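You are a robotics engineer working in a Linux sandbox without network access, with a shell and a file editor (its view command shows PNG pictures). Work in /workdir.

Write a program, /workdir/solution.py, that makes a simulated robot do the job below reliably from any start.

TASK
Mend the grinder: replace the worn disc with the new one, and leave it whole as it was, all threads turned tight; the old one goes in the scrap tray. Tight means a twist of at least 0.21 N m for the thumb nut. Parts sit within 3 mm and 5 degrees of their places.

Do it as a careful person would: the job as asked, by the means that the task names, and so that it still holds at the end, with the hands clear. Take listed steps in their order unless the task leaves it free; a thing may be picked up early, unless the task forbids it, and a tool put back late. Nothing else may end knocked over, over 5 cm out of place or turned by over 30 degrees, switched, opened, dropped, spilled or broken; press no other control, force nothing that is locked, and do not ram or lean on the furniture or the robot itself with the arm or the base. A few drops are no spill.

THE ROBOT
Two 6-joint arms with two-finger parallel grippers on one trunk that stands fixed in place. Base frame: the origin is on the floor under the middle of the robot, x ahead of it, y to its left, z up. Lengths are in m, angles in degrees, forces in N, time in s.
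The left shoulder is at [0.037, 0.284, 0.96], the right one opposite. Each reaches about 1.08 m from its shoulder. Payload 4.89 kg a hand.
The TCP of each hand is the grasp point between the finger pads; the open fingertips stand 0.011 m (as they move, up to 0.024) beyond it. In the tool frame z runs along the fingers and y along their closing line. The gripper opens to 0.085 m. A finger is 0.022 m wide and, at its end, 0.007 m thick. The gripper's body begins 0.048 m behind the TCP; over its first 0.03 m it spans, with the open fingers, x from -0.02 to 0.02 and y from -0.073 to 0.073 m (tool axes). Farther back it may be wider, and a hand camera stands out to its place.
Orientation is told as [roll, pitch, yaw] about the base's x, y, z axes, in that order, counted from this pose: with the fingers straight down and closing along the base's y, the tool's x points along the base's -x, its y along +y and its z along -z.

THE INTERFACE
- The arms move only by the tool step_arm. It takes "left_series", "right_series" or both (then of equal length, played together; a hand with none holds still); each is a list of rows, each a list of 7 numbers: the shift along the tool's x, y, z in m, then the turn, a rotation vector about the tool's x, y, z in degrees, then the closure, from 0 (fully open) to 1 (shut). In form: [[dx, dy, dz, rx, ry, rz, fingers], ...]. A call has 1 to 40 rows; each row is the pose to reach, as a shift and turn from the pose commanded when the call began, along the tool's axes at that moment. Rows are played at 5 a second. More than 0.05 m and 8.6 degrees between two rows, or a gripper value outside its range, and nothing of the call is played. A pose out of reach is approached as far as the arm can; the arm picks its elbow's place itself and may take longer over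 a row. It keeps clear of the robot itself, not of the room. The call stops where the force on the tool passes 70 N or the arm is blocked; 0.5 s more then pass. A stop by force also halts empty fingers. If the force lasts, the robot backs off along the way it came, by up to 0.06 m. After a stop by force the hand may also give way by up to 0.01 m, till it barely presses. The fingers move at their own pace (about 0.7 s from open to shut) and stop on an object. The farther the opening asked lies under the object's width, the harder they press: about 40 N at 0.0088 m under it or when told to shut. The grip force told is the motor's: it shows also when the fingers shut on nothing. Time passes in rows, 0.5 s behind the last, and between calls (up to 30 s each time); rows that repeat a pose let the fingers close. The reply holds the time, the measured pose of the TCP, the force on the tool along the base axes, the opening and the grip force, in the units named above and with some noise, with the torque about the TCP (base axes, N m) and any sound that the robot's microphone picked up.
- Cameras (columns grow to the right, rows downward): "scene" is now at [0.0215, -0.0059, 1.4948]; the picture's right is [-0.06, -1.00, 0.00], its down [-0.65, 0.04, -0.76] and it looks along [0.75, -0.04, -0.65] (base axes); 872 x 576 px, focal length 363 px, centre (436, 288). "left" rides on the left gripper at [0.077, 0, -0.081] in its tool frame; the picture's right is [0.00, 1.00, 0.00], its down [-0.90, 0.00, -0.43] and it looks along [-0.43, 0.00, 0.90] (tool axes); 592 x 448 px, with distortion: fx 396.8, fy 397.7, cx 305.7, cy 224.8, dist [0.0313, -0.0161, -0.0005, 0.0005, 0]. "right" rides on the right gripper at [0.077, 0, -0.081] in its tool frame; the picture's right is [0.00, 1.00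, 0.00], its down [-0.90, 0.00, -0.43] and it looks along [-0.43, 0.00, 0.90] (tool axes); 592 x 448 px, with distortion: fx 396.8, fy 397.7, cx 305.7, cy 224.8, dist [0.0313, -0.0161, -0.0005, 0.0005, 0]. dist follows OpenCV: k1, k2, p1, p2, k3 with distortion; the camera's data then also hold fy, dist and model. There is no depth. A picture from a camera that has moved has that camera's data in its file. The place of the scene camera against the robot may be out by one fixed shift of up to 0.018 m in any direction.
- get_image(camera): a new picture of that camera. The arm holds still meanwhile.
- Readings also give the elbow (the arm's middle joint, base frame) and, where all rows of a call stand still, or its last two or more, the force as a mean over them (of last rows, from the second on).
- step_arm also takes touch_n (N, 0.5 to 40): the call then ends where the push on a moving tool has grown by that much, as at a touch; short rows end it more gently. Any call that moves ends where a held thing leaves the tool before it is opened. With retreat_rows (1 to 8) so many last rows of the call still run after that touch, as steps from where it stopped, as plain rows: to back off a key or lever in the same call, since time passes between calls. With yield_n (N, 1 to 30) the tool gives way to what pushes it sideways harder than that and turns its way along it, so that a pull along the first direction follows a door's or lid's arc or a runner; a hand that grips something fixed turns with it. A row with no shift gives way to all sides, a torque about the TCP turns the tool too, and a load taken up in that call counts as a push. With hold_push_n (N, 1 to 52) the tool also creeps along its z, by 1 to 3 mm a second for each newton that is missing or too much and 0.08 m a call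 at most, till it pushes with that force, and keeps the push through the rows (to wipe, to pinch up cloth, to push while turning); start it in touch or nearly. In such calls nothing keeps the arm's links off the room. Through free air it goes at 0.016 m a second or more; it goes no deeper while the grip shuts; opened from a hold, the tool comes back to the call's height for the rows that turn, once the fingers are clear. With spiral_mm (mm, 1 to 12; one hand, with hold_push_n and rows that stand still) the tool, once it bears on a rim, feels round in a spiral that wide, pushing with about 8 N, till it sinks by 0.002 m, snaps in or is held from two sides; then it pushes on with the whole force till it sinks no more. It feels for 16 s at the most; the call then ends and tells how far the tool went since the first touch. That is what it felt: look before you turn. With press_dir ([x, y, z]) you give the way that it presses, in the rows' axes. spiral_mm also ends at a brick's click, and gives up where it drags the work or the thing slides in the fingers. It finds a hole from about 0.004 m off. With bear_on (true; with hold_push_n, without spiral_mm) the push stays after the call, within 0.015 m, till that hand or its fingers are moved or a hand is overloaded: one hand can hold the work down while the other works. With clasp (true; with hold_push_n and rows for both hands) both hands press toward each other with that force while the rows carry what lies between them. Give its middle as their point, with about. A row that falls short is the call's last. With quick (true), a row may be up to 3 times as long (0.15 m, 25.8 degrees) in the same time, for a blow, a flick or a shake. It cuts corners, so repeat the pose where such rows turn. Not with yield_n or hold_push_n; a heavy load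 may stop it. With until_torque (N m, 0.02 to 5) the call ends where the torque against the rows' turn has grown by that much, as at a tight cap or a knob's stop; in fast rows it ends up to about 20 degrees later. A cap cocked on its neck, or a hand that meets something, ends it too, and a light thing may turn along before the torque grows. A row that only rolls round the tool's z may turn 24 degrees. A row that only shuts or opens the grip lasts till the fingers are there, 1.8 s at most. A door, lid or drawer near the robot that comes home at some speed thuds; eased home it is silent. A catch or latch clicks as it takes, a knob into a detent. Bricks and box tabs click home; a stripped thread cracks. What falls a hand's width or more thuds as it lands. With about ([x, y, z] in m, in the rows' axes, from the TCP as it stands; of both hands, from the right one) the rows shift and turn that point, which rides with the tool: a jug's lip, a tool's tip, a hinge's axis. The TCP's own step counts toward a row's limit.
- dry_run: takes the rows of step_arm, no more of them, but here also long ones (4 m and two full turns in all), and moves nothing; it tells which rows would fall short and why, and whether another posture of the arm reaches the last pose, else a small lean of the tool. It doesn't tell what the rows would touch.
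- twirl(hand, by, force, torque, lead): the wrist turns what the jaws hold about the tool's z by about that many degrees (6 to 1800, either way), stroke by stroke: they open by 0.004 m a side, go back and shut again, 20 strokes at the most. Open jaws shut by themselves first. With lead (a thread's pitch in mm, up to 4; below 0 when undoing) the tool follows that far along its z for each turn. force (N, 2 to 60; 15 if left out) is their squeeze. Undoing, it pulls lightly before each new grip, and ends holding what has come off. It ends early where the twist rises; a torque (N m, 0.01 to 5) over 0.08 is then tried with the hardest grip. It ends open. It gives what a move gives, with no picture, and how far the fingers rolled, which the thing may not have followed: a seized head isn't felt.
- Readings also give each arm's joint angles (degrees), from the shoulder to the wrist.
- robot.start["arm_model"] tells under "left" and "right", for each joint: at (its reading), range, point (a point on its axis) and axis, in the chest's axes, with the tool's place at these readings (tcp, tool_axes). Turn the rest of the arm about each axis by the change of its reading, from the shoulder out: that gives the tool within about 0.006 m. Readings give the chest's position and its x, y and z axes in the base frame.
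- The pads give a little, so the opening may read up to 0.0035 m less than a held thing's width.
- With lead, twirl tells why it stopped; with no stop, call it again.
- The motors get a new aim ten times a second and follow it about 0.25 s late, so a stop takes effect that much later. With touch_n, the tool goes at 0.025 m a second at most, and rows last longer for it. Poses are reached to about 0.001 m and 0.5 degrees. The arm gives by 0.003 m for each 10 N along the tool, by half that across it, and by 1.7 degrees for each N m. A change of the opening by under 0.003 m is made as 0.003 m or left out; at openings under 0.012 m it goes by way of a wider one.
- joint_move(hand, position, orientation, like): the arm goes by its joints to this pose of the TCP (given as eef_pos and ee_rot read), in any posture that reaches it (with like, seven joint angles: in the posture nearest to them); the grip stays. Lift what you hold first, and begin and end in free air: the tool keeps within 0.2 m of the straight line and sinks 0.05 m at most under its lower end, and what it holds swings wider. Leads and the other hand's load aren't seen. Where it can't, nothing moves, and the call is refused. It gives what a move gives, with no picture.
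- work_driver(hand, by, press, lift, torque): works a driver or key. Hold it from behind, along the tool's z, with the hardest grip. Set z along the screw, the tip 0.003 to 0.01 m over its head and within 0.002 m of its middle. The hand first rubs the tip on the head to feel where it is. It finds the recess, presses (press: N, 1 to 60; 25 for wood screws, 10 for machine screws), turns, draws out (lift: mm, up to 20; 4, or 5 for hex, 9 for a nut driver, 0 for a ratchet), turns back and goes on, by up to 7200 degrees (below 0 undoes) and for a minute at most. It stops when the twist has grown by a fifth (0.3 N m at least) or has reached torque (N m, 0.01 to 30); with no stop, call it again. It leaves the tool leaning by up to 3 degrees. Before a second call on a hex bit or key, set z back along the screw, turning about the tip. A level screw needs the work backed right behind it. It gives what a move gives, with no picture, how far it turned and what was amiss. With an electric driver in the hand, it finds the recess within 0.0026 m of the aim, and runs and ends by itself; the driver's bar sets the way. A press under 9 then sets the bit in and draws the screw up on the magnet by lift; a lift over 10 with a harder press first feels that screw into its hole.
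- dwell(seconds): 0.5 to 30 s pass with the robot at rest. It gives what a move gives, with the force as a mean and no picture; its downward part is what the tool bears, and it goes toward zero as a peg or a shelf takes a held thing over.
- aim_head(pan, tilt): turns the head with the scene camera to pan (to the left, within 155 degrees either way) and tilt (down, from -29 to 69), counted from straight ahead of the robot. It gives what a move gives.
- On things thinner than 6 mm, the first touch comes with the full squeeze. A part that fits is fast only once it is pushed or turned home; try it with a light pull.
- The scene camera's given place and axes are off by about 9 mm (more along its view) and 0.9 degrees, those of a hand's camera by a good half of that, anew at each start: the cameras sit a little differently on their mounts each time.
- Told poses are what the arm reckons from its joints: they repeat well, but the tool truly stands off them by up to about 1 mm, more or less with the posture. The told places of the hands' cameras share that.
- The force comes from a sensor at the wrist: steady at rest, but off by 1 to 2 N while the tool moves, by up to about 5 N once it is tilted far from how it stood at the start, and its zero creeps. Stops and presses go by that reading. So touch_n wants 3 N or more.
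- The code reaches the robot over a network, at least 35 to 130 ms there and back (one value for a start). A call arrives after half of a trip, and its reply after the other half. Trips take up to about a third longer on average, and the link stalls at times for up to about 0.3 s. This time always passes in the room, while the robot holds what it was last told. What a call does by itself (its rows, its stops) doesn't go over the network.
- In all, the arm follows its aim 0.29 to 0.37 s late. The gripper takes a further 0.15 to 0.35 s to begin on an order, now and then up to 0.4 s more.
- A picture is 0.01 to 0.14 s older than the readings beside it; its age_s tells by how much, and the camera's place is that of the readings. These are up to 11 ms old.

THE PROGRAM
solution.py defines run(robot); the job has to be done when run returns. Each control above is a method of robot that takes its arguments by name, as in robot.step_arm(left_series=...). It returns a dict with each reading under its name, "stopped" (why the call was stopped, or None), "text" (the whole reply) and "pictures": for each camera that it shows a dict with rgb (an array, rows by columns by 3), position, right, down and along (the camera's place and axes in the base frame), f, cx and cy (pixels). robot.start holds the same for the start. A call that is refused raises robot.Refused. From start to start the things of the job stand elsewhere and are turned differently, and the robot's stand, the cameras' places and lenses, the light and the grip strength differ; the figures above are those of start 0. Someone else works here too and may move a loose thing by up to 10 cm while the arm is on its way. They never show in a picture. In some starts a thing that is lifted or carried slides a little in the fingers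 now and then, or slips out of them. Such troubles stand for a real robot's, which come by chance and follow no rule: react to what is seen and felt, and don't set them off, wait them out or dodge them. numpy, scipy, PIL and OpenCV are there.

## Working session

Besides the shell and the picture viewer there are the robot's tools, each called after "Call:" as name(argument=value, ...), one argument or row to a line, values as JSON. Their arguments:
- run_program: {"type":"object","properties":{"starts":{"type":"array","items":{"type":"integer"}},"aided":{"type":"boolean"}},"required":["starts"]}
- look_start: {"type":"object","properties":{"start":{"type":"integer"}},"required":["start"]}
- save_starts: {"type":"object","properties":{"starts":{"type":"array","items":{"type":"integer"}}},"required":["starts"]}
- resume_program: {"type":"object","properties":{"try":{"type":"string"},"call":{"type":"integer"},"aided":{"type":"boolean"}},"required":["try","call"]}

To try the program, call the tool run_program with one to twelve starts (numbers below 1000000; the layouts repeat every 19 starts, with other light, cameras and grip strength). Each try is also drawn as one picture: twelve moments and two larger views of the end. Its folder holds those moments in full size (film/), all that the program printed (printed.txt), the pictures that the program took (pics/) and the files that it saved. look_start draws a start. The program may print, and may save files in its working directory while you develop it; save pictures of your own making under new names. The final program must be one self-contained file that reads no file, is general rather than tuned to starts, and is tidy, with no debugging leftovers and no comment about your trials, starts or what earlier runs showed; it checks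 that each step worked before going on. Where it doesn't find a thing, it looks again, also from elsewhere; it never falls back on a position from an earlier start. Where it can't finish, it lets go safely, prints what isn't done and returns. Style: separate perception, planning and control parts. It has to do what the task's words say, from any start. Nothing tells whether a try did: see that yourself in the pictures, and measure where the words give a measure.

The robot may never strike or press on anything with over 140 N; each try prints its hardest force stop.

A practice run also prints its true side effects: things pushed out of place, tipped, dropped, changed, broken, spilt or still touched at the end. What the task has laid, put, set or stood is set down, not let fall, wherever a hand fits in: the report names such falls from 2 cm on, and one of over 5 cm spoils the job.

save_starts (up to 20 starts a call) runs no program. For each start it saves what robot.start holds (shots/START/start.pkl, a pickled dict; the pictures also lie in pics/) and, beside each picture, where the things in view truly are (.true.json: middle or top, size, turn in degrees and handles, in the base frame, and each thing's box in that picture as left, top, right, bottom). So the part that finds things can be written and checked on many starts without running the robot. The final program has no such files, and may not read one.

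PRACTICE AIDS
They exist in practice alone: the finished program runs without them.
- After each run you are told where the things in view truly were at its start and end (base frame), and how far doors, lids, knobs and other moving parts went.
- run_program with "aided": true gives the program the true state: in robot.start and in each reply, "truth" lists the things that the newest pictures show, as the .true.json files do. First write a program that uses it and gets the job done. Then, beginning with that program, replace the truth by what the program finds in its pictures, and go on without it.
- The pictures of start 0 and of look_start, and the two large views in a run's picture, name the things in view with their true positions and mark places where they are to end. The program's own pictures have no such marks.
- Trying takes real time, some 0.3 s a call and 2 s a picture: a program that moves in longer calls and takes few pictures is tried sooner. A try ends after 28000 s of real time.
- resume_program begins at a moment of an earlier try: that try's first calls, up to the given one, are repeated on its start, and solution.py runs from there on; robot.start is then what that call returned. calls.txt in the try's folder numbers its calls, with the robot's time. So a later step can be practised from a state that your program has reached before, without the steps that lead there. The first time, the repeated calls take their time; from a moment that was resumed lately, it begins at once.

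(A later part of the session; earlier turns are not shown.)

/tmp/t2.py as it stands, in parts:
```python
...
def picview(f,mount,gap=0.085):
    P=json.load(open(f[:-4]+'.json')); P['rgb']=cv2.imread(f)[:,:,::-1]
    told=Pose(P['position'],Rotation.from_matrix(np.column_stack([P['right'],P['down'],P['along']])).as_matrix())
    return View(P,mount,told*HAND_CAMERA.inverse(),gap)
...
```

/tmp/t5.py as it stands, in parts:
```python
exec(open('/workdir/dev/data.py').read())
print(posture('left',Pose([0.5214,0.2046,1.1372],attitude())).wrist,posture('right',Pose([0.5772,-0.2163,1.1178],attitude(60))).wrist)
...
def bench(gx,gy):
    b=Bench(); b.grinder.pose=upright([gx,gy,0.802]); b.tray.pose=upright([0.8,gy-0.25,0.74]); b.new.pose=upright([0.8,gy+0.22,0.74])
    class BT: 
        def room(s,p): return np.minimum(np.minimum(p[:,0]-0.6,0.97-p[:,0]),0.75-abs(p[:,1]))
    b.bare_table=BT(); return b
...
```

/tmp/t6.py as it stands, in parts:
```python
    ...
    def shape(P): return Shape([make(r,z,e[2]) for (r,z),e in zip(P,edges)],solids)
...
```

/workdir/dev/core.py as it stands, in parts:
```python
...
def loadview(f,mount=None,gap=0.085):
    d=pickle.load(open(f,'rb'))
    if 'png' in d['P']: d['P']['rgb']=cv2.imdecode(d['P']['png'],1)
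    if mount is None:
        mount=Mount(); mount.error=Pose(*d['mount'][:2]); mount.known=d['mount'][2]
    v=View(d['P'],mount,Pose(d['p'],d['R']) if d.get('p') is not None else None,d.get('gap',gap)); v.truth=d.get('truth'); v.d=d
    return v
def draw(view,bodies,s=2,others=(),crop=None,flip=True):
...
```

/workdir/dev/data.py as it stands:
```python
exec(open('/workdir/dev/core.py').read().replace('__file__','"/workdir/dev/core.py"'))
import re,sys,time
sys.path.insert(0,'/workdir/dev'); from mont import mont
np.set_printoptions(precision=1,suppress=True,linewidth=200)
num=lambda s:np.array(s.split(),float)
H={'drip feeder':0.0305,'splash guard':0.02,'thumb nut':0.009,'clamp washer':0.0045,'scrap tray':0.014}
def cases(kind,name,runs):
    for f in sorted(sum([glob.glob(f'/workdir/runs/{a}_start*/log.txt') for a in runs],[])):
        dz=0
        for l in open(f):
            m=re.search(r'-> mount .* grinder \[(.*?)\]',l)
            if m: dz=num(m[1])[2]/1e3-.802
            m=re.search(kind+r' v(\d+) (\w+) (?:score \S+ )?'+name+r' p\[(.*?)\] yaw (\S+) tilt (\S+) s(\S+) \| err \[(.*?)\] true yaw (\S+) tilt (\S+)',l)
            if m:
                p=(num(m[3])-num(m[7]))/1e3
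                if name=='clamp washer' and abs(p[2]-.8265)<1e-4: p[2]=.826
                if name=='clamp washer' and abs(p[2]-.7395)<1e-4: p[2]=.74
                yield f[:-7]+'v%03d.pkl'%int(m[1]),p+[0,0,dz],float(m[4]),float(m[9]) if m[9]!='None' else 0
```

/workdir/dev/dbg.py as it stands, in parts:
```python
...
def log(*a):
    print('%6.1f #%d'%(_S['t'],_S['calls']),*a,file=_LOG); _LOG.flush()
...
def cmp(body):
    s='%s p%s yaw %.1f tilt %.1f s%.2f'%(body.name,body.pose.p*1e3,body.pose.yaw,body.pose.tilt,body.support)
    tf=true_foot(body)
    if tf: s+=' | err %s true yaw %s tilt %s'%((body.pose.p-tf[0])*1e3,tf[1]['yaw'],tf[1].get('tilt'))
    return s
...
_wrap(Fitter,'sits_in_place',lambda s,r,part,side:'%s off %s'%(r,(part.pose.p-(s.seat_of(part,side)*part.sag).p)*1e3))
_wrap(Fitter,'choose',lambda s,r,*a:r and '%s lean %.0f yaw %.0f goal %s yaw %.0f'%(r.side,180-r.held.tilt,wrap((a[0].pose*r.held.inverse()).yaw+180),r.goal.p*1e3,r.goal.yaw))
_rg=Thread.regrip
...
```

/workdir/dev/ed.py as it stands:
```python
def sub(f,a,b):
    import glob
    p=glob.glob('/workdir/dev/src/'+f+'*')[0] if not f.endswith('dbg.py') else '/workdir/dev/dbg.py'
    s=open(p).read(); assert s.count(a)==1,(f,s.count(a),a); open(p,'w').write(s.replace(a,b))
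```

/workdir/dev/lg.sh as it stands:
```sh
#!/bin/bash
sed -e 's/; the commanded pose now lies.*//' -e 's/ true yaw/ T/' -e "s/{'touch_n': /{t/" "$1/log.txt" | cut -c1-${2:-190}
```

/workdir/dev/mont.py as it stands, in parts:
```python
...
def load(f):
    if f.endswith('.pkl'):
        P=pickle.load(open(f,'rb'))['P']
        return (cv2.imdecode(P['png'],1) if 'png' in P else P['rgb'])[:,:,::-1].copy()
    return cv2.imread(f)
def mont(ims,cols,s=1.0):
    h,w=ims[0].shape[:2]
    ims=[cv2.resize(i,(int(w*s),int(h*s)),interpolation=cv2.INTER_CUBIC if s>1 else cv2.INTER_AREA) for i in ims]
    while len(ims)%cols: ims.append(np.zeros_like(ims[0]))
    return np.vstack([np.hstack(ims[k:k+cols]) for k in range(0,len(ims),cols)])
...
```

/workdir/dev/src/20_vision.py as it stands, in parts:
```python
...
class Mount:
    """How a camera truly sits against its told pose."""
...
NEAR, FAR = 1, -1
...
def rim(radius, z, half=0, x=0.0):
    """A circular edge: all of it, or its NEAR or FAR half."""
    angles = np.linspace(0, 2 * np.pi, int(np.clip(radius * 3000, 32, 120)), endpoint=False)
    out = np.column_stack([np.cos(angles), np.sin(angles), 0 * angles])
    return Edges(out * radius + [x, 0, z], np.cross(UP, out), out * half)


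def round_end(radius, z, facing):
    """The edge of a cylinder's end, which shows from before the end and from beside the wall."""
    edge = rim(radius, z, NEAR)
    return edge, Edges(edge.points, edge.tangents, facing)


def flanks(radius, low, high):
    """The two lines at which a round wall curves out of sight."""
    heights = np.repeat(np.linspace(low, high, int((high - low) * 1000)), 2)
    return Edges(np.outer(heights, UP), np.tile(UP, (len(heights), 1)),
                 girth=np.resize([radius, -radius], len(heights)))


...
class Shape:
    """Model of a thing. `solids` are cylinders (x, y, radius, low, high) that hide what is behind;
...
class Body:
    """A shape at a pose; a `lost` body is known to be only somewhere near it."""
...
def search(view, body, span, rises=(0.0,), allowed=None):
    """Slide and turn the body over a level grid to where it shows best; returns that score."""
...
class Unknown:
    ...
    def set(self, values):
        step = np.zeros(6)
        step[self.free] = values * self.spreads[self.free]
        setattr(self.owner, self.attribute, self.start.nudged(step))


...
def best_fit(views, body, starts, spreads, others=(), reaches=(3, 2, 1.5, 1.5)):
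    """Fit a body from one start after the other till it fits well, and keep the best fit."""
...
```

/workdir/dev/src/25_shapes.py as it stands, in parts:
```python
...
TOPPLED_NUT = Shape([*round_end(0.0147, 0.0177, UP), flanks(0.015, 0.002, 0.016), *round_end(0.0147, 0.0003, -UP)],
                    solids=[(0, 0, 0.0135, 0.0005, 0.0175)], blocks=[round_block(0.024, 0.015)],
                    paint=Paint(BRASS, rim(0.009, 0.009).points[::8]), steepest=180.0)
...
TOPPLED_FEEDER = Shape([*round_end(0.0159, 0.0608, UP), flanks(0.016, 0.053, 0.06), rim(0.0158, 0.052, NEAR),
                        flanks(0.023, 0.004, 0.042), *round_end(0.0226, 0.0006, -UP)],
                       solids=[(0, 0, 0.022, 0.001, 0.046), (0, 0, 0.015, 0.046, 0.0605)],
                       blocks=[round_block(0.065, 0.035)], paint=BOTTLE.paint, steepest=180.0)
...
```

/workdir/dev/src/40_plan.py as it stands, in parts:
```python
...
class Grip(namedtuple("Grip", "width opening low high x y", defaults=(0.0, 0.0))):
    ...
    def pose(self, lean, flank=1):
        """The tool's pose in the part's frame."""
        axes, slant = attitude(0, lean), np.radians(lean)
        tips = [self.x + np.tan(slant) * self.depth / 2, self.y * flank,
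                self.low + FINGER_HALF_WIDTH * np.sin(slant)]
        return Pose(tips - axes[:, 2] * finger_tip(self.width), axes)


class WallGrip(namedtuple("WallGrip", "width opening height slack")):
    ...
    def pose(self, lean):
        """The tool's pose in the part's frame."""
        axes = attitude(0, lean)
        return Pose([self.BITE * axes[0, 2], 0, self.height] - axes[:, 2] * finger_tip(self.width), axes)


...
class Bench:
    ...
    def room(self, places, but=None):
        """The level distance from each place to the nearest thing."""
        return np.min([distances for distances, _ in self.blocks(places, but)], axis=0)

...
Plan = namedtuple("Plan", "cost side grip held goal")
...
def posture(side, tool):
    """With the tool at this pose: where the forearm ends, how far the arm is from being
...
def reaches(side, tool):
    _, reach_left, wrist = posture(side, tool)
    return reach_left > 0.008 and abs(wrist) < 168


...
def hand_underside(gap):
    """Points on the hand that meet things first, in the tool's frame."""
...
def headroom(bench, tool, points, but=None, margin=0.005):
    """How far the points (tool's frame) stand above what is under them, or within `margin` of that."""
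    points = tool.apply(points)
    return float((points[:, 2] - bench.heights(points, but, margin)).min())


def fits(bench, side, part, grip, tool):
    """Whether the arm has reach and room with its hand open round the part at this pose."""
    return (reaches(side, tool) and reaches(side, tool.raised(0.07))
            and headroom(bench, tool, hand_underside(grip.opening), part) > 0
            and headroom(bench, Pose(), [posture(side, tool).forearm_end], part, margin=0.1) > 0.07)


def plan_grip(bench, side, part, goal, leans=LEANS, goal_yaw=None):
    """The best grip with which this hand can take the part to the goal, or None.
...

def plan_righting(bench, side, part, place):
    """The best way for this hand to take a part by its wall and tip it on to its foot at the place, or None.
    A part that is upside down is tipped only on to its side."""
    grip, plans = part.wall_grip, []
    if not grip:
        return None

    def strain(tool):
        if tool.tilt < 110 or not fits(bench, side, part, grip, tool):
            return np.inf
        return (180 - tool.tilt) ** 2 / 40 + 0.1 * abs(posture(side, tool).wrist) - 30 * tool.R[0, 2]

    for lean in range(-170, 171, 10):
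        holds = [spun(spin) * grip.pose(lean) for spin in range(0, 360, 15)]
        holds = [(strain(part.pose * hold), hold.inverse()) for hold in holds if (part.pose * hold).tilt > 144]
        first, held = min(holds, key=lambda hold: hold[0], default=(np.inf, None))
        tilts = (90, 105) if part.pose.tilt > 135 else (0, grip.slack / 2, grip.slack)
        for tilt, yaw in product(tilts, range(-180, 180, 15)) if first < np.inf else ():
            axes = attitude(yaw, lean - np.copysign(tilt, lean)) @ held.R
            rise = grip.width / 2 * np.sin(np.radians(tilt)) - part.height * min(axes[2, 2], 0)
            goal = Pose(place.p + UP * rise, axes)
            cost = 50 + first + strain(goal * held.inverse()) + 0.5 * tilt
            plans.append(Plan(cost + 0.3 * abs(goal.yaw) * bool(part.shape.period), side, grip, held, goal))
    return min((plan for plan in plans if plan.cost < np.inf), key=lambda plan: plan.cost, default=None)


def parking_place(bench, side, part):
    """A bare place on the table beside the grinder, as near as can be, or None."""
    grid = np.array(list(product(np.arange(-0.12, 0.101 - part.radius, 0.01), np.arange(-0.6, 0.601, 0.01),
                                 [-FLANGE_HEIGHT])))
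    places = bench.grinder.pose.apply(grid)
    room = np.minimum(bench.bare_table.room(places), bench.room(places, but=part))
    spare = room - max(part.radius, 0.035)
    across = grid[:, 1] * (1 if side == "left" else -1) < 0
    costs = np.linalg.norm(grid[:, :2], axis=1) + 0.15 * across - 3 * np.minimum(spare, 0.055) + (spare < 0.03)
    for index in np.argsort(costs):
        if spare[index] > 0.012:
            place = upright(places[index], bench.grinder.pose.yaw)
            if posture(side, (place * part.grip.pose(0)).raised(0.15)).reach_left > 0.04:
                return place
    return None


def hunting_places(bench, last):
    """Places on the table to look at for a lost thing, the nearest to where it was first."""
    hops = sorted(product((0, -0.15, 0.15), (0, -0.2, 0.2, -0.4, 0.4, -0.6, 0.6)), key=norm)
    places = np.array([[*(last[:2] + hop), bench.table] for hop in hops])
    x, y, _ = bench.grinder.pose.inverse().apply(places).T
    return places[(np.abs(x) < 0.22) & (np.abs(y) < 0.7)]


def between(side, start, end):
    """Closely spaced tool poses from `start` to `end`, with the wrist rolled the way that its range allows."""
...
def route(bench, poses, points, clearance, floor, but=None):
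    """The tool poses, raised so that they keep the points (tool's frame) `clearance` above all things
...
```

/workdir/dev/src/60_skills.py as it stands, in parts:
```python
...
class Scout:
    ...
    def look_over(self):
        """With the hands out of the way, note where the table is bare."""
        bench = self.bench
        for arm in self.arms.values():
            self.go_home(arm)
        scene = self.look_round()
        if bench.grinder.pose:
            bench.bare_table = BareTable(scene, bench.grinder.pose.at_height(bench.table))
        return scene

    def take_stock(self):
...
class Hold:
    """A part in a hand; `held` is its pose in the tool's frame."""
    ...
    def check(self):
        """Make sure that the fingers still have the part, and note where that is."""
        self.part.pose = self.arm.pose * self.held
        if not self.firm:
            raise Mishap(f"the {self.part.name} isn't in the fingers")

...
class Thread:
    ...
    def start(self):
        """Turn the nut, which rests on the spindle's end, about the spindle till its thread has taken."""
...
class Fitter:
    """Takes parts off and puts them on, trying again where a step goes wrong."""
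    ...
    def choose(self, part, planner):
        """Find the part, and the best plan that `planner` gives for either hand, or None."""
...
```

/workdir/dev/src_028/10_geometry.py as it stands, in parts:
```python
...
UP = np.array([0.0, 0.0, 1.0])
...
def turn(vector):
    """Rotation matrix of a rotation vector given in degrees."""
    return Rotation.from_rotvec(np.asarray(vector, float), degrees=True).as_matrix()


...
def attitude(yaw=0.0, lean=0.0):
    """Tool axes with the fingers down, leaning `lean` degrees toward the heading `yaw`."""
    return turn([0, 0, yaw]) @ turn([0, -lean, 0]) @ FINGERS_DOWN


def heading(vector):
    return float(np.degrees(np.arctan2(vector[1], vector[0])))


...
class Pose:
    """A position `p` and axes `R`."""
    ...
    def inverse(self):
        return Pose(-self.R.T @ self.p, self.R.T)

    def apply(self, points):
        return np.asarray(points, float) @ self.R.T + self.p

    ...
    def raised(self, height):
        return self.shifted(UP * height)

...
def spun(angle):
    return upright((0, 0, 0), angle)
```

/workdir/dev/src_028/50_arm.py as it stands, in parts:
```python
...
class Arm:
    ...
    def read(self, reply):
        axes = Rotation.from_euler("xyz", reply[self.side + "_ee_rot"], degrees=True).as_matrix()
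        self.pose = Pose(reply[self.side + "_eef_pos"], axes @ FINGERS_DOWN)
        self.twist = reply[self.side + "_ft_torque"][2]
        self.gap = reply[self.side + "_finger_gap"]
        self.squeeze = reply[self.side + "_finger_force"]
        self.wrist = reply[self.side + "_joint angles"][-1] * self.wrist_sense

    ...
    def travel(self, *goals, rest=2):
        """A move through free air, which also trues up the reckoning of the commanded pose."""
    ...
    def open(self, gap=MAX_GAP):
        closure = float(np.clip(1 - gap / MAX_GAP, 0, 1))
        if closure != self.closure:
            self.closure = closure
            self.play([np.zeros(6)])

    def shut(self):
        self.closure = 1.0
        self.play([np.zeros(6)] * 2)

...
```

```bash
cd /workdir && cat > /tmp/fix5.py <<'EOF'
import sys
sys.path.insert(0,'dev')
from ed import sub
p='dev/src/40_plan.py'; s=open(p).read()
a,b=s.index('def plan_righting'),s.index('def parking_place')
s=s[:a]+'''def awkwardness(bench, side, part, tool):
    """The cost of a wall grip at this pose: little with upright fingers, an unrolled wrist and room to spare."""
    if tool.tilt < 110 or not fits(bench, side, part, part.wall_grip, tool):
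        return np.inf
    tight = max(0.004 - headroom(bench, tool, hand_underside(part.wall_grip.opening), part), 0)
    return (180 - tool.tilt) ** 2 / 40 + 0.1 * abs(posture(side, tool).wrist) - 30 * tool.R[0, 2] + 10000 * tight


def plan_righting(bench, side, part, place):
    """The best way for this hand to take a part by its wall and tip it on to its foot at the place, or None.
    A part that is upside down is tipped only on to its side."""
    grip, plans = part.wall_grip, []
    tilts = (90, 105) if part.pose.tilt > 135 else (0, grip.slack / 2, grip.slack)
    for lean in range(-170, 171, 10):
        holds = [(spun(spin) * grip.pose(lean)).inverse() for spin in range(0, 360, 15)]
        costs = [awkwardness(bench, side, part, part.pose * held.inverse()) for held in holds]
        if min(costs) == np.inf:
            continue
        held = holds[np.argmin(costs)]
        for tilt, yaw in product(tilts, range(-180, 180, 15)):
            axes = attitude(yaw, lean - np.copysign(tilt, lean)) @ held.R
            rise = grip.width / 2 * np.sin(np.radians(tilt)) - part.height * min(axes[2, 2], 0)
            goal = Pose(place.p + UP * rise, axes)
            cost = min(costs) + awkwardness(bench, side, part, goal * held.inverse()) + 0.5 * tilt
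            plans.append(Plan(100 + cost + 0.3 * abs(goal.yaw) * bool(part.shape.period), side, grip, held, goal))
    return min((plan for plan in plans if plan.cost < np.inf), key=lambda plan: plan.cost, default=None)


def plan_parking(bench, side, part):
    """The best way for this hand to stand a part on a bare place of the table, or None."""
    place = parking_place(bench, side, part)
    plan = place and plan_grip(bench, side, part, place)
    return plan or (place and part.wall_grip and plan_righting(bench, side, part, place))


'''+s[b:]
# keep the order: places first, then the plan that uses them
a,b,c=s.index('def plan_parking'),s.index('def parking_place'),s.index('def hunting_places')
s=s[:a]+s[b:c]+s[a:b]+s[c:]
open(p,'w').write(s)
sub('60','''        bench = self.bench

        def planner(side):
            place = parking_place(bench, side, part)
            return place and (plan_grip(bench, side, part, place) or plan_righting(bench, side, part, place))

        plan = self.choose(part, planner)
''','''        bench = self.bench
        plan = self.choose(part, lambda side: plan_parking(bench, side, part))
''')
EOF
python3 /tmp/fix5.py && python3 /tmp/t5.py | grep -v "^  [lr]"; cat > dev/topple.py <<'EOF'


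# ===== development only: topple the nut and the feeder to exercise the righting =====
import random as _random
_SALT=0; _WRONG=0.4
_I=dict(rng=None,seen=set(),wrong=False)
_lower=Hold.lower
def _lower_inj(s,place):
    if _I['rng'] is None: _I['rng']=_random.Random(int(s.arm.robot.start['pictures']['scene']['rgb'].sum())+_SALT)
    rng=_I['rng']
    if s.part.wall_grip and s.part.name not in _I['seen']:
        _I['seen'].add(s.part.name)
        for _ in range(200):
            h=rng.uniform(-100,100); R=spun(h).R@turn([0,-rng.uniform(58,68),0])@spun(-h).R@attitude(rng.uniform(-150,150))
            end=Pose([rng.uniform(0.72,0.84),s.arm.aim.p[1],0.77],R)
            way=route(s.bench,between(s.arm.side,s.arm.aim,end),np.vstack([hand_underside(s.arm.gap),s.held.apply(s.part.hull)]),0.02,0.02,but=s.part)
            if all(reaches(s.arm.side,w) for w in way) and way[-1].p[2]<0.86 and posture(s.arm.side,way[-1]).forearm_end[2]>0.83 and (way[-1]*s.held).p[2]<0.80 and s.bench.room((way[-1]*s.held).p[None],but=s.part)[0]>0.06: break
        else: return _lower(s,place)
        s.arm.travel(*way); s.arm.open(0.06); s.arm.travel(s.arm.aim.raised(0.03)); s.arm.shut()
        log('INJECT',s.part.name,'row',(way[-1]*s.held).p*1e3)
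        _I['wrong']=s.part.name=='thumb nut' and rng.random()<_WRONG
        s.check()
    return _lower(s,place)
Hold.lower=_lower_inj
_pp=plan_parking
def plan_parking(bench,side,part):
    if _I['wrong'] and part.toppled:
        part.pose=right_end(part)
    return _pp(bench,side,part)
def right_end(part):
    a=_I.setdefault('axis',part.pose.R[:,2])
    return part.pose*Pose([0,0,0.018],turn([180,0,0])) if part.pose.R[:,2]@a>0 else part.pose
_pk=Fitter.pick
def _pick_inj(s,part,plan):
    if _I['wrong'] and part.toppled:
        _I['wrong']=False; part.pose=right_end(part); log('WRONG WAY on purpose')
    return _pk(s,part,plan)
Fitter.pick=_pick_inj
EOF
python3 - <<'EOF'
import sys
sys.path.insert(0,'/workdir/dev')
from ed import sub
sub('dbg.py',"s='%s p%s yaw %.1f tilt %.1f s%.2f'%(body.name,body.pose.p*1e3,body.pose.yaw,body.pose.tilt,body.support)","s='%s p%s yaw %.1f tilt %.1f s%.2f'%(body.name,body.pose.p*1e3,body.pose.yaw,body.pose.tilt,body.support)+(' axis %.0f'%heading(body.pose.R[:,2]) if body.toppled else '')")
sub('dbg.py',"r.goal.p*1e3,r.goal.yaw))","r.goal.p*1e3,r.goal.yaw)+(' WALL pick %.0f set %.0f part %.0f'%(180-(a[0].pose*r.held.inverse()).tilt,180-(r.goal*r.held.inverse()).tilt,r.goal.tilt) if r.grip is a[0].wall_grip else ''))")
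EOF
dev/mk.sh dev/dbg.py dev/topple.py
```

```text
-9.88420132071579 -52.3461079825877
nut 90 30 least clearances [2.5 2.8 3.  3.1 3.3]
nut 180 30 least clearances [3.5 3.5 3.5 3.5 3.5]
  none [0.9 0.5 0.7] 15.30930019977753
feeder 90 29 least clearances [3.6 3.6 3.9 4.1 4.2]
feeder 180 30 least clearances [9.9 9.9 9.9 9.9 9.9]
```

Call:
run_program(
  starts=[0,1,2,3,5,6],
  aided=true,
)

```text
start 0: the program ran to its end; ended at 1037 s after 490 calls; force stops 0; side effects: none; picture: runs/030_start0/film.png
truly, at the start (base frame, m): new disc middle [0.762, 0.191, 0.752], turned 129.0 degrees; clamp washer middle [0.8, 0.0, 0.831], turned -90.0 degrees; splash guard middle [0.8, 0.0, 0.822], turned -90.0 degrees; drip feeder middle [0.865, -0.005, 0.89], turned -90.0 degrees; thumb nut middle [0.8, 0.0, 0.844], turned -90.0 degrees; worn disc middle [0.8, 0.0, 0.814], turned -90.0 degrees; lap scrap top [0.774, -0.21, 0.744], turned -105.0 degrees; scrap tray middle [0.774, -0.21, 0.754], turned -105.0 degrees
truly, at the end (base frame, m): new disc middle [0.8, 0.0, 0.814], turned 124.0 degrees; clamp washer middle [0.8, -0.001, 0.831], turned -93.0 degrees; splash guard middle [0.8, 0.0, 0.822], turned -90.0 degrees; drip feeder middle [0.865, -0.005, 0.89], turned -90.0 degrees; thumb nut middle [0.8, 0.0, 0.844], turned 94.0 degrees; worn disc middle [0.775, -0.21, 0.756], turned -105.0 degrees; lap scrap top [0.774, -0.21, 0.744], turned -105.0 degrees
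Trying again: the drip feeder isn't in the fingers.
Trying again: the thumb nut isn't in the fingers.
The thumb nut took a twist of 0.48 N m.
The grinder is whole again with the new disc, and the worn one is in the scrap tray.

start 1: the program ran to its end; ended at 1060 s after 465 calls; force stops 0; side effects: none; picture: runs/030_start1/film.png
truly, at the start (base frame, m): new disc middle [0.852, 0.293, 0.752], turned 137.0 degrees; clamp washer middle [0.85, 0.1, 0.831], turned -90.0 degrees; splash guard middle [0.85, 0.1, 0.822], turned -90.0 degrees; drip feeder middle [0.915, 0.095, 0.89], turned -90.0 degrees; thumb nut middle [0.85, 0.1, 0.844], turned -90.0 degrees; worn disc middle [0.85, 0.1, 0.814], turned -90.0 degrees; lap scrap top [0.866, -0.145, 0.744], turned -100.0 degrees
truly, at the end (base frame, m): new disc middle [0.851, 0.1, 0.814], turned 137.0 degrees; clamp washer middle [0.85, 0.099, 0.831], turned -90.0 degrees; splash guard middle [0.85, 0.1, 0.822], turned -90.0 degrees; drip feeder middle [0.915, 0.095, 0.89], turned -90.0 degrees; thumb nut middle [0.85, 0.1, 0.844], turned -36.0 degrees; worn disc middle [0.865, -0.145, 0.756], turned -104.0 degrees; lap scrap top [0.866, -0.145, 0.744], turned -100.0 degrees
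Trying again: the drip feeder isn't in the fingers.
Trying again: the thumb nut isn't in the fingers.
The thumb nut took a twist of 0.42 N m.
The grinder is whole again with the new disc, and the worn one is in the scrap tray.

start 2: the program did not end by itself; ended at 125 s after 66 calls; force stops 0; side effects: none; picture: runs/030_start2/film.png
truly, at the start (base frame, m): new disc middle [0.919, 0.297, 0.752], turned 93.0 degrees; clamp washer middle [0.85, 0.1, 0.831], turned -90.0 degrees; splash guard middle [0.85, 0.1, 0.822], turned -90.0 degrees; drip feeder middle [0.915, 0.095, 0.89], turned -90.0 degrees; thumb nut middle [0.85, 0.1, 0.844], turned -90.0 degrees; worn disc middle [0.85, 0.1, 0.814], turned -90.0 degrees; lap scrap top [0.805, -0.114, 0.744], turned -83.0 degrees
truly, at the end (base frame, m): new disc middle [0.919, 0.297, 0.752], turned 93.0 degrees; clamp washer middle [0.85, 0.1, 0.831], turned -90.0 degrees; splash guard middle [0.85, 0.1, 0.822], turned -90.0 degrees; drip feeder middle [0.715, 0.287, 0.775], turned -71.0 degrees; thumb nut middle [0.85, 0.1, 0.844], turned -90.0 degrees; worn disc middle [0.85, 0.1, 0.814], turned -90.0 degrees; lap scrap top [0.805, -0.114, 0.744], turned -83.0 degrees; scrap tray middle [0.805, -0.114, 0.754], turned -83.0 degrees
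Trying again: the drip feeder isn't in the fingers.

start 3: the program ran to its end; ended at 670 s after 160 calls; force stops 0; side effects: none; picture: runs/030_start3/film.png
truly, at the start (base frame, m): new disc middle [0.787, 0.329, 0.752], turned -133.0 degrees; clamp washer middle [0.8, 0.05, 0.831], turned -90.0 degrees; splash guard middle [0.8, 0.05, 0.822], turned -90.0 degrees; drip feeder middle [0.865, 0.045, 0.89], turned -90.0 degrees; thumb nut middle [0.8, 0.05, 0.844], turned -90.0 degrees; worn disc middle [0.8, 0.05, 0.814], turned -90.0 degrees; lap scrap top [0.713, -0.196, 0.744], turned -81.0 degrees; scrap tray middle [0.713, -0.196, 0.754], turned -81.0 degrees
truly, at the end (base frame, m): new disc middle [0.787, 0.329, 0.752], turned -133.0 degrees; clamp washer middle [0.8, 0.05, 0.831], turned -90.0 degrees; splash guard middle [0.8, 0.05, 0.822], turned -90.0 degrees; drip feeder middle [0.794, 0.527, 0.764], turned 29.0 degrees; thumb nut middle [0.8, 0.05, 0.844], turned -90.0 degrees; worn disc middle [0.8, 0.05, 0.814], turned -90.0 degrees; lap scrap top [0.713, -0.196, 0.744], turned -81.0 degrees
Trying again: the drip feeder isn't in the fingers.
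Stopped: the drip feeder is nowhere to be found. Not done: take the drip feeder off; take the splash guard off; measure the spindle; take the thumb nut off; take the clamp washer off; lay the worn disc in the scrap tray; put the new disc on; put the clamp washer on; screw the thumb nut tight; put the splash guard on; put the drip feeder on; make sure that the worn disc is still in the tray.

start 5: the program ran to its end; ended at 1062 s after 492 calls; force stops 0; side effects: none; picture: runs/030_start5/film.png
truly, at the start (base frame, m): new disc middle [0.865, 0.21, 0.752], turned -22.0 degrees; clamp washer middle [0.8, 0.0, 0.831], turned -90.0 degrees; splash guard middle [0.8, 0.0, 0.822], turned -90.0 degrees; drip feeder middle [0.865, -0.005, 0.89], turned -90.0 degrees; thumb nut middle [0.8, 0.0, 0.844], turned -90.0 degrees; worn disc middle [0.8, 0.0, 0.814], turned -90.0 degrees; lap scrap top [0.783, -0.276, 0.744], turned -69.0 degrees; scrap tray middle [0.783, -0.276, 0.754], turned -69.0 degrees
truly, at the end (base frame, m): new disc middle [0.8, 0.0, 0.814], turned -22.0 degrees; clamp washer middle [0.801, 0.0, 0.831], turned -93.0 degrees; splash guard middle [0.8, 0.001, 0.822], turned -89.0 degrees; drip feeder middle [0.865, -0.005, 0.89], turned -90.0 degrees; thumb nut middle [0.8, 0.0, 0.844], turned -112.0 degrees; worn disc middle [0.784, -0.277, 0.756], turned -67.0 degrees; lap scrap top [0.783, -0.276, 0.744], turned -69.0 degrees
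Trying again: the drip feeder isn't in the fingers.
Trying again: the thumb nut isn't in the fingers.
The thumb nut took a twist of 0.37 N m.
The grinder is whole again with the new disc, and the worn one is in the scrap tray.

start 6: the program ran to its end; ended at 1317 s after 574 calls; force stops 0; side effects: none; picture: runs/030_start6/film.png
truly, at the start (base frame, m): new disc middle [0.86, 0.219, 0.752], turned -39.0 degrees; clamp washer middle [0.8, 0.0, 0.831], turned -90.0 degrees; splash guard middle [0.8, 0.0, 0.822], turned -90.0 degrees; drip feeder middle [0.865, -0.005, 0.89], turned -90.0 degrees; thumb nut middle [0.8, 0.0, 0.844], turned -90.0 degrees; worn disc middle [0.8, 0.0, 0.814], turned -90.0 degrees; lap scrap top [0.761, -0.218, 0.744], turned -81.0 degrees; scrap tray middle [0.761, -0.218, 0.754], turned -81.0 degrees
truly, at the end (base frame, m): new disc middle [0.8, -0.001, 0.814], turned -38.0 degrees; clamp washer middle [0.8, -0.001, 0.831], turned -82.0 degrees; splash guard middle [0.8, 0.0, 0.822], turned -91.0 degrees; drip feeder middle [0.865, -0.005, 0.89], turned -90.0 degrees; thumb nut middle [0.8, 0.0, 0.844], turned 78.0 degrees; worn disc middle [0.762, -0.218, 0.756], turned -90.0 degrees; lap scrap top [0.761, -0.218, 0.744], turned -81.0 degrees
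Trying again: the drip feeder isn't in the fingers.
Trying again: the thumb nut isn't in the fingers.
The thumb nut took a twist of 0.44 N m.
Trying again: the drip feeder isn't in the fingers.
The grinder is whole again with the new disc, and the worn one is in the scrap tray.
```

```bash
cd /workdir; for s in 0 1 5 6; do echo "== $s"; dev/lg.sh runs/030_start$s 175 | grep "INJECT\|WALL\|WRONG\|axis\|TRUTH [lr]" | sed 's/TRUTH.*\(thumb nut[^;]*\|drip feeder[^;]*\).*/TRUTH \1/'; done | cut -c1-170 | head -60; echo; echo == 2; dev/lg.sh runs/030_start2 170 | tail -6; cat runs/030_start2/printed.txt; ls runs/030_start2 | tail -4; echo == 3;  dev/lg.sh runs/030_start3 170 | grep -A12 "hunt"
```

```text
== 0
 103.7 #53 INJECT drip feeder row [ 695.5 -398.8  792.7]
 103.7 #55    TRUTH drip feeder [691, -442, 775] y-41.0 t
 141.8 #68   askew v22 True drip feeder p[ 699.5 -408.8  763. ] yaw -40.6 tilt 90.2 s0.74 axis -131 | err [ 3.8 -2.9 -9.8] T -41.0 tilt 90 3 18.5s
 172.8 #74   askew v25 True drip feeder p[ 699.2 -408.8  762.7] yaw -40.4 tilt 89.7 s0.69 axis -130 | err [  3.2  -2.6 -17.8] T -41.0 tilt 90 3 3.0s
 189.5 #80   askew v28 True drip feeder p[ 699.3 -408.6  762.8] yaw -40.2 tilt 89.8 s0.66 axis -130 | err [  3.5  -2.5 -17.1] T -41.0 tilt 90 3 3.1s
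 189.5 #80   -> right lean 60 yaw -130 goal [ 729.3 -580.6  747.8] yaw 75 WALL pick 30 set 40 part 20
 207.2 #87   held v32 True drip feeder p[ 698.7 -408.2  763.2] yaw -40.4 tilt 89.6 s0.67 axis -130 | err [  2.8  -2.1 -16.5] T -41.0 tilt 90 change [-0.4  0.4  0.6] [-0.4
 214.2 #90   held v33 True drip feeder p[ 729.1 -580.8  798.6] yaw 74.9 tilt 19.9 s0.59 axis -15 | err [15.8 -1.9 -5.4] T 39.0 tilt 21 change [-0.1  0.1  0.1] [-0.1  0.1 
 498.6 #228 INJECT thumb nut row [ 785.3 -395.6  794.9]
 498.6 #230    TRUTH drip feeder [722, -563, 771] y37.0
== 1
 100.3 #51 INJECT drip feeder row [844.4 457.8 788.2]
 100.3 #53    TRUTH drip feeder [756, 454, 764] y155.0
 126.5 #66   askew v21 True drip feeder p[787.5 471.9 762.4] yaw 151.1 tilt 89.4 s0.82 axis -117 | err [17.4 -8.9 18.9] T 155.0 tilt 90 3 36.4s
 139.7 #72   askew v24 True drip feeder p[786.9 472.2 765. ] yaw 154.4 tilt 92.0 s0.71 axis -116 | err [ 0.2 -1.1  5.1] T 155.0 tilt 90 3 3.2s
 160.8 #78   askew v27 True drip feeder p[787.4 472.1 764.4] yaw 153.9 tilt 91.5 s0.66 axis -116 | err [ 0.4 -0.7  4.3] T 155.0 tilt 90 3 3.0s
 160.8 #78   -> left lean 60 yaw -116 goal [800.4 629.7 748.3] yaw -75 WALL pick 32 set 40 part 20
 182.8 #85   held v31 True drip feeder p[787.8 471.8 766.7] yaw 153.7 tilt 91.7 s0.76 axis -116 | err [ 0.7 -1.   6.5] T 155.0 tilt 90 change [-0.3 -2.4  0.5] [-0.2  0.2 
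 190.8 #88   held v32 True drip feeder p[801.1 630.  794.7] yaw -75.0 tilt 20.3 s0.73 axis 15 | err [-6.1 -1.4  3. ] T -153.0 tilt 19 change [0.  0.1 0. ] [-0.2  0.2  0. 
 491.9 #221 INJECT thumb nut row [732.2 363.1 779.9]
 491.9 #223    TRUTH drip feeder [808, 610, 771] y-15
== 5
 101.1 #53 INJECT drip feeder row [734.9 210.6 776.9]
 101.1 #55    TRUTH drip feeder [764, 161, 775] y-8.0 t90
 136.2 #68   askew v22 True drip feeder p[752.6 193.5 761.2] yaw 0.6 tilt 89.2 s0.83 axis -99 | err [-9.5  1.6  5.6] T -8.0 tilt 90 3 25.7s
 174.0 #74   askew v25 True drip feeder p[750.8 193.8 764.3] yaw -7.5 tilt 91.7 s0.75 axis -97 | err [  2.7   0.1 -14.3] T -8.0 tilt 90 3 2.8s
 193.0 #82   askew v29 True drip feeder p[752.6 193.3 761.6] yaw -9.1 tilt 88.5 s0.75 axis -99 | err [  3.   -1.  -17.4] T -8.0 tilt 90 3 2.7s
 193.0 #82   -> left lean 60 yaw -90 goal [739.8 350.  747.4] yaw 76 WALL pick 32 set 40 part 20
 211.2 #89   held v33 True drip feeder p[751.3 194.7 767.8] yaw -8.0 tilt 94.4 s0.74 axis -98 | err [  2.6   1.2 -14.2] T -8.0 tilt 90 change [-1.7  6.4 -1. ] [ 6.   1.2 
 217.7 #92   held v34 True drip feeder p[739.8 350.2 797.7] yaw 75.7 tilt 19.8 s0.69 axis 0 | err [13.4 -1.3 -6. ] T 37.0 tilt 16 change [ 0.   0.1 -0. ] [-0.3  0.1 -0. ]
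 496.7 #229 INJECT thumb nut row [ 751.1 -439.9  772.2]
 496.7 #231    TRUTH drip feeder [742, 363, 771] y40.0 
== 6
 104.2 #53 INJECT drip feeder row [ 714.5 -393.   795.7]
 104.2 #55    TRUTH drip feeder [655, -390, 781] y-80.0 t
 143.0 #74   askew v25 True drip feeder p[ 670.3 -315.1  763.2] yaw -88.3 tilt 90.6 s0.94 axis -178 | err [  0.5 -38.2   8. ] T 93.0 tilt 90 3 18.1s
 179.4 #80   askew v28 True drip feeder p[ 670.  -315.   763.4] yaw -87.6 tilt 90.5 s0.76 axis -178 | err [  0.4 -39.7  -6.1] T 93.0 tilt 90 3 3.3s
 208.5 #88   askew v32 True drip feeder p[ 670.2 -315.   763.2] yaw -87.5 tilt 90.6 s0.75 axis -178 | err [  0.6 -39.8  -6. ] T 93.0 tilt 90 3 3.3s
 208.5 #88   -> right lean 60 yaw 3 goal [ 831.1 -550.4  747.6] yaw 105 WALL pick 31 set 40 part 20
 227.4 #95   held v36 True drip feeder p[ 669.9 -315.5  763.7] yaw -87.5 tilt 90.5 s0.82 axis -178 | err [  0.3 -39.3  -5.4] T 94.0 tilt 90 change [0.2 0.9 0.7] [-0.2 -0.
 236.5 #98   held v37 True drip feeder p[ 831.8 -551.   795.9] yaw 105.3 tilt 19.8 s0.79 axis 16 | err [-5.9 39.9 -2.2] T -153.0 tilt 19 change [-0.  -0.2 -0.6] [ 0.1  0.
 543.9 #234 INJECT thumb nut row [ 765.3 -373.1  796.7]
 543.9 #236    TRUTH drip feeder [833, -571, 771] y-15
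 593.1 #260   askew v76 True thumb nut p[ 761.2 -385.6  753.5] yaw -9.2 tilt 87.5 s0.74 axis -99 | err [-0.2 -0.5 -1.1] T -179.0 tilt 86 3 3.6s
 617.1 #269   askew v79 True thumb nut p[ 761.8 -385.7  752.8] yaw -9.8 tilt 86.1 s0.66 axis -100 | err [ 0.3 -0.6 -1.6] T -179.0 tilt 86 3 3.5s
 617.1 #269   -> right lean 60 yaw -100 goal [ 880.4 -389.9  747.6] yaw 90 WALL pick 26 set 25 part 35
 635.4 #276   held v83 True thumb nut p[ 762.6 -384.5  757.1] yaw -8.9 tilt 86.2 s0.83 axis -99 | err [0.2 0.6 2.6] T -180.0 tilt 86 change [ 0.3  4.1 -1.2] [-0.   0.8  0
 642.2 #279   held v84 True thumb nut p[ 880.3 -390.1  791. ] yaw 90.1 tilt 35.1 s0.83 axis 0 | err [-3.6  0.9  1.3] T -28.0 tilt 35 change [ 0.  0. -0.] [-0.  0. -0.] 0.
1225.2 #534    TRUTH drip feeder [851, -453, 771] y-126.0

== 2
  99.5 #53    TRUTH left new disc [919, 297, 752] y93.0 t0; clamp washer [850, 100, 831] y-90.0 t0; splash guard [850, 100, 822] y-90.0 t0; drip feeder [715, 287, 775] y-
  99.5 #53 free_hand
 109.7 #59 hunt drip feeder
 117.0 #62   detect v21 False score 0.23 drip feeder p[773.1 286.8 739.5] yaw -12.4 tilt 0.0 s0.00 | err [76.1 -9.3 -5. ] T -71.0 tilt 90 0.2s
 120.1 #64   detect v22 False score 0.18 drip feeder p[773.1 286.8 739.5] yaw -12.4 tilt 0.0 s0.00 | err [76.1 -9.3 -5. ] T -71.0 tilt 90 0.2s
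 124.7 #66   detect v23 False score 0.18 drip feeder p[773.1 286.8 739.5] yaw -12.4 tilt 0.0 s0.00 | err [76.1 -9.3 -5. ] T -71.0 tilt 90 0.2s
Trying again: the drip feeder isn't in the fingers.
v020.pkl
v021.pkl
v022.pkl
v023.pkl
== 3
 115.0 #61 hunt drip feeder
 121.9 #64   detect v22 False score 0.20 drip feeder p[773.8 418.9 739.3] yaw 23.7 tilt 0.0 s0.00 | err [  -0.3 -104.9    5.8] T 29.0 tilt 90 0.2s
 125.2 #66   detect v23 False score 0.24 drip feeder p[773.8 418.9 739.3] yaw 23.7 tilt 0.0 s0.00 | err [  -0.3 -104.9    5.8] T 29.0 tilt 90 0.2s
 129.9 #68   detect v24 False score 0.21 drip feeder p[773.8 418.9 739.3] yaw 23.7 tilt 0.0 s0.00 | err [  -0.3 -104.9    5.8] T 29.0 tilt 90 0.2s
 129.9 #68   askew v22 True drip feeder p[791.1 490.7 760.5] yaw 28.1 tilt 88.7 s0.81 axis 118 | err [-0.6 -0.7  4. ] T 29.0 tilt 90 3 37.1s
 143.2 #74   askew v25 False drip feeder p[791.1 490.7 760.5] yaw 28.1 tilt 88.7 s0.49 axis 118 | err [-0.6 -0.7  4. ] T 29.0 tilt 90 3 2.9s
 153.3 #76   detect v28 False score 0.16 drip feeder p[623.8 418.9 739.3] yaw 23.7 tilt 0.0 s0.00 | err [-150.3 -104.9    5.8] T 29.0 tilt 90 0.2s
 157.2 #78   detect v29 False score 0.24 drip feeder p[623.8 418.9 739.3] yaw 23.7 tilt 0.0 s0.00 | err [-150.3 -104.9    5.8] T 29.0 tilt 90 0.2s
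 162.7 #80   detect v30 False score 0.18 drip feeder p[623.8 418.9 739.3] yaw 23.7 tilt 0.0 s0.00 | err [-150.3 -104.9    5.8] T 29.0 tilt 90 0.2s
 162.7 #80   askew v28 False drip feeder p[623.8 418.9 789.3] yaw 23.7 tilt 0.0 s0.47 | err [-150.3 -104.9   55.8] T 29.0 tilt 90 3 16.8s
 186.3 #82   detect v31 False score 0.00 drip feeder p[923.8 418.9 739.3] yaw 23.7 tilt 0.0 s0.00 | err [ 149.7 -104.9    5.8] T 29.0 tilt 90 0.2s
 190.1 #84   detect v32 False score 0.00 drip feeder p[923.8 418.9 739.3] yaw 23.7 tilt 0.0 s0.00 | err [ 149.7 -104.9    5.8] T 29.0 tilt 90 0.2s
 195.3 #86   detect v33 False score 0.26 drip feeder p[923.8 418.9 739.3] yaw 23.7 tilt 0.0 s0.36 | err [ 149.7 -104.9    5.8] T 29.0 tilt 90 0.3s
```

```bash
cd /workdir && free -g | head -2; nproc; cat > /tmp/t6.py <<'EOF'
exec(open('/workdir/dev/data.py').read())
ims=[]
for r,ns,p,ax in (('030_start3',(25,26,27),[791.1,490.7,763],118),('030_start0',(28,29,30),[699.3,-408.6,763],-130)):
    V=[loadview(f'runs/{r}/v{n:03d}.pkl') for n in ns]
    b=Body(TOPPLED_FEEDER,Pose(np.array(p)/1e3,spun(ax).R@turn([0,90,0])))
    best_fit(V,b,[b.pose],[0.005]*3+[5,5,0],[],(5,3,2,1.5)); print(b.support,b.pose.p*1e3,b.pose.tilt)
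    ims+=[draw(v,[b],2,crop=420) for v in V]
cv2.imwrite('/tmp/m.png',mont(ims,3,0.9))
EOF
python3 /tmp/t6.py
```

```text
               total        used        free      shared  buff/cache   available
Mem:               3           0           3           0           0           3
2
0.6838810641627543 [790.9 490.1 762.7] 90.81396851139448
0.6666666666666666 [ 699.3 -408.6  762.8] 89.81295926761153
```

View /tmp/m.png

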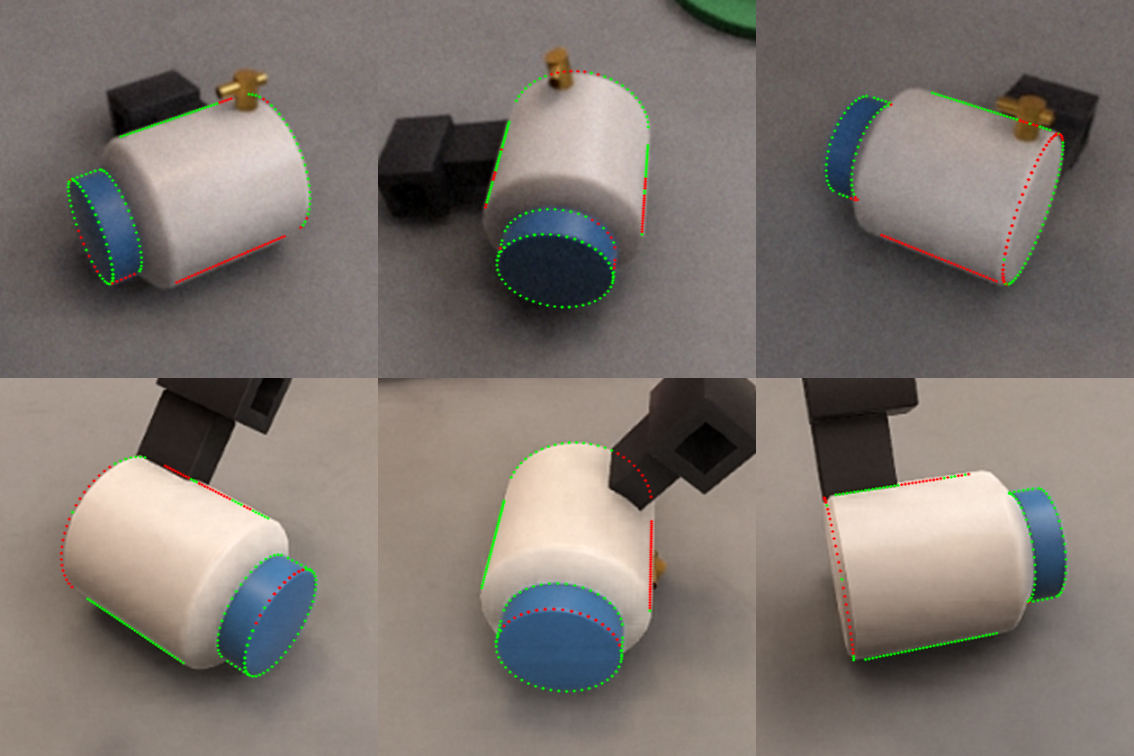

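```bash
cd /workdir && cat > /tmp/t7.py <<'EOF'
exec(open('/workdir/dev/data.py').read())
from multiprocessing import Pool
cv2.setNumThreads(1)
def grab(name):
    C=[]
    for f in sorted(glob.glob('runs/030_start*/log.txt')):
        for l in open(f):
            m=re.search(r'askew v(\d+) \w+ '+name+r' p\[(.*?)\] yaw \S+ tilt (\S+) s\S+ axis (\S+) .* 3 \d\.\ds',l)
            if m: C.append(([loadview(f[:-7]+'v%03d.pkl'%(int(m[1])+k)) for k in range(3)],Pose(num(m[2])/1e3,spun(float(m[4])).R@turn([0,float(m[3]),0]))))
    return C
def ev(shape,C):
    out=[]
    for V,p in C:
        b=Body(shape,p); best_fit(V,b,[p],[0.005]*3+[5,5,0],[],(3,2,1.5)); out.append(b.support)
    return np.round([np.mean(out),min(out)],2).tolist()
C=grab('drip feeder'); print(len(C))
def F(a):
    r,fr,fz,cr=np.array(a)/1e3
    return a,ev(Shape([*round_end(cr,0.0608,UP),flanks(0.0158,0.053,0.06),rim(0.0158,0.052,NEAR),flanks(r,0.004,0.042),*round_end(fr,fz,-UP)],TOPPLED_FEEDER.solids),C)
exec(open('/tmp/t2.py').read().split("if __name__")[0].split('\n',1)[1])
m=Mount(); m.error=Pose(*pickle.load(open('/tmp/m217.pkl','rb'))); m.known=True
N=grab('thumb nut')+[([picview(f'runs/029_start217/pics/{n}_left.png',m) for n in ns],Pose([0.8498,0.2491,0.7545],spun(85).R@turn([0,86,0]))) for ns in ((232,235,238),(250,253,257))]
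def G(a):
    r,tr,tz,fr,fz=np.array(a)/1e3
    return a,ev(Shape([*round_end(tr,tz,UP),flanks(r,0.002,0.016),*round_end(fr,fz,-UP)],TOPPLED_NUT.solids),N)
with Pool(2) as P:
    for x in sorted(P.map(F,list(product((22.3,22.6,23),(22.2,22.6),(0.2,0.8,1.5),(15.7,)))),key=lambda x:-x[1][0])[:5]: print(x)
    for x in sorted(P.map(G,[(r,tr,18-z,tr,z) for r,tr,z in product((14.4,14.7,15),(14.1,14.4,14.7),(0,0.3,0.6))]),key=lambda x:-x[1][0])[:5]: print(x)
EOF
python3 /tmp/t7.py
```

```text
9
((23, 22.6, 1.5, 15.7), [0.77, 0.72])
((23, 22.2, 1.5, 15.7), [0.76, 0.69])
((23, 22.2, 0.2, 15.7), [0.73, 0.65])
((23, 22.2, 0.8, 15.7), [0.73, 0.69])
((23, 22.6, 0.8, 15.7), [0.73, 0.69])
((15, 14.1, 18, 14.1, 0), [0.89, 0.81])
((15, 14.1, 17.7, 14.1, 0.3), [0.81, 0.74])
((14.7, 14.1, 18, 14.1, 0), [0.78, 0.69])
((15, 14.4, 18, 14.4, 0), [0.77, 0.73])
((15, 14.4, 17.7, 14.4, 0.3), [0.75, 0.67])
```

```bash
cd /workdir && sed -i 's/list(product((22.3,22.6,23),(22.2,22.6),(0.2,0.8,1.5),(15.7,)))/list(product((22.8,23,23.3),(22.6,23),(1.3,1.8),(15.4,15.7,16)))/; s/product((14.4,14.7,15),(14.1,14.4,14.7),(0,0.3,0.6))/product((15,15.2),(13.8,14,14.2),(0,))/' /tmp/t7.py && python3 /tmp/t7.py
```

```text
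9
((23.3, 23, 1.8, 15.4), [0.86, 0.82])
((23.3, 23, 1.8, 15.7), [0.86, 0.81])
((23.3, 22.6, 1.8, 15.7), [0.85, 0.8])
((23.3, 22.6, 1.3, 15.7), [0.84, 0.78])
((23.3, 22.6, 1.8, 15.4), [0.84, 0.78])
((15, 13.8, 18, 13.8, 0), [0.89, 0.84])
((15, 14, 18, 14, 0), [0.89, 0.83])
((15, 14.2, 18, 14.2, 0), [0.86, 0.79])
((15.2, 14, 18, 14, 0), [0.84, 0.78])
((15.2, 13.8, 18, 13.8, 0), [0.83, 0.76])
```

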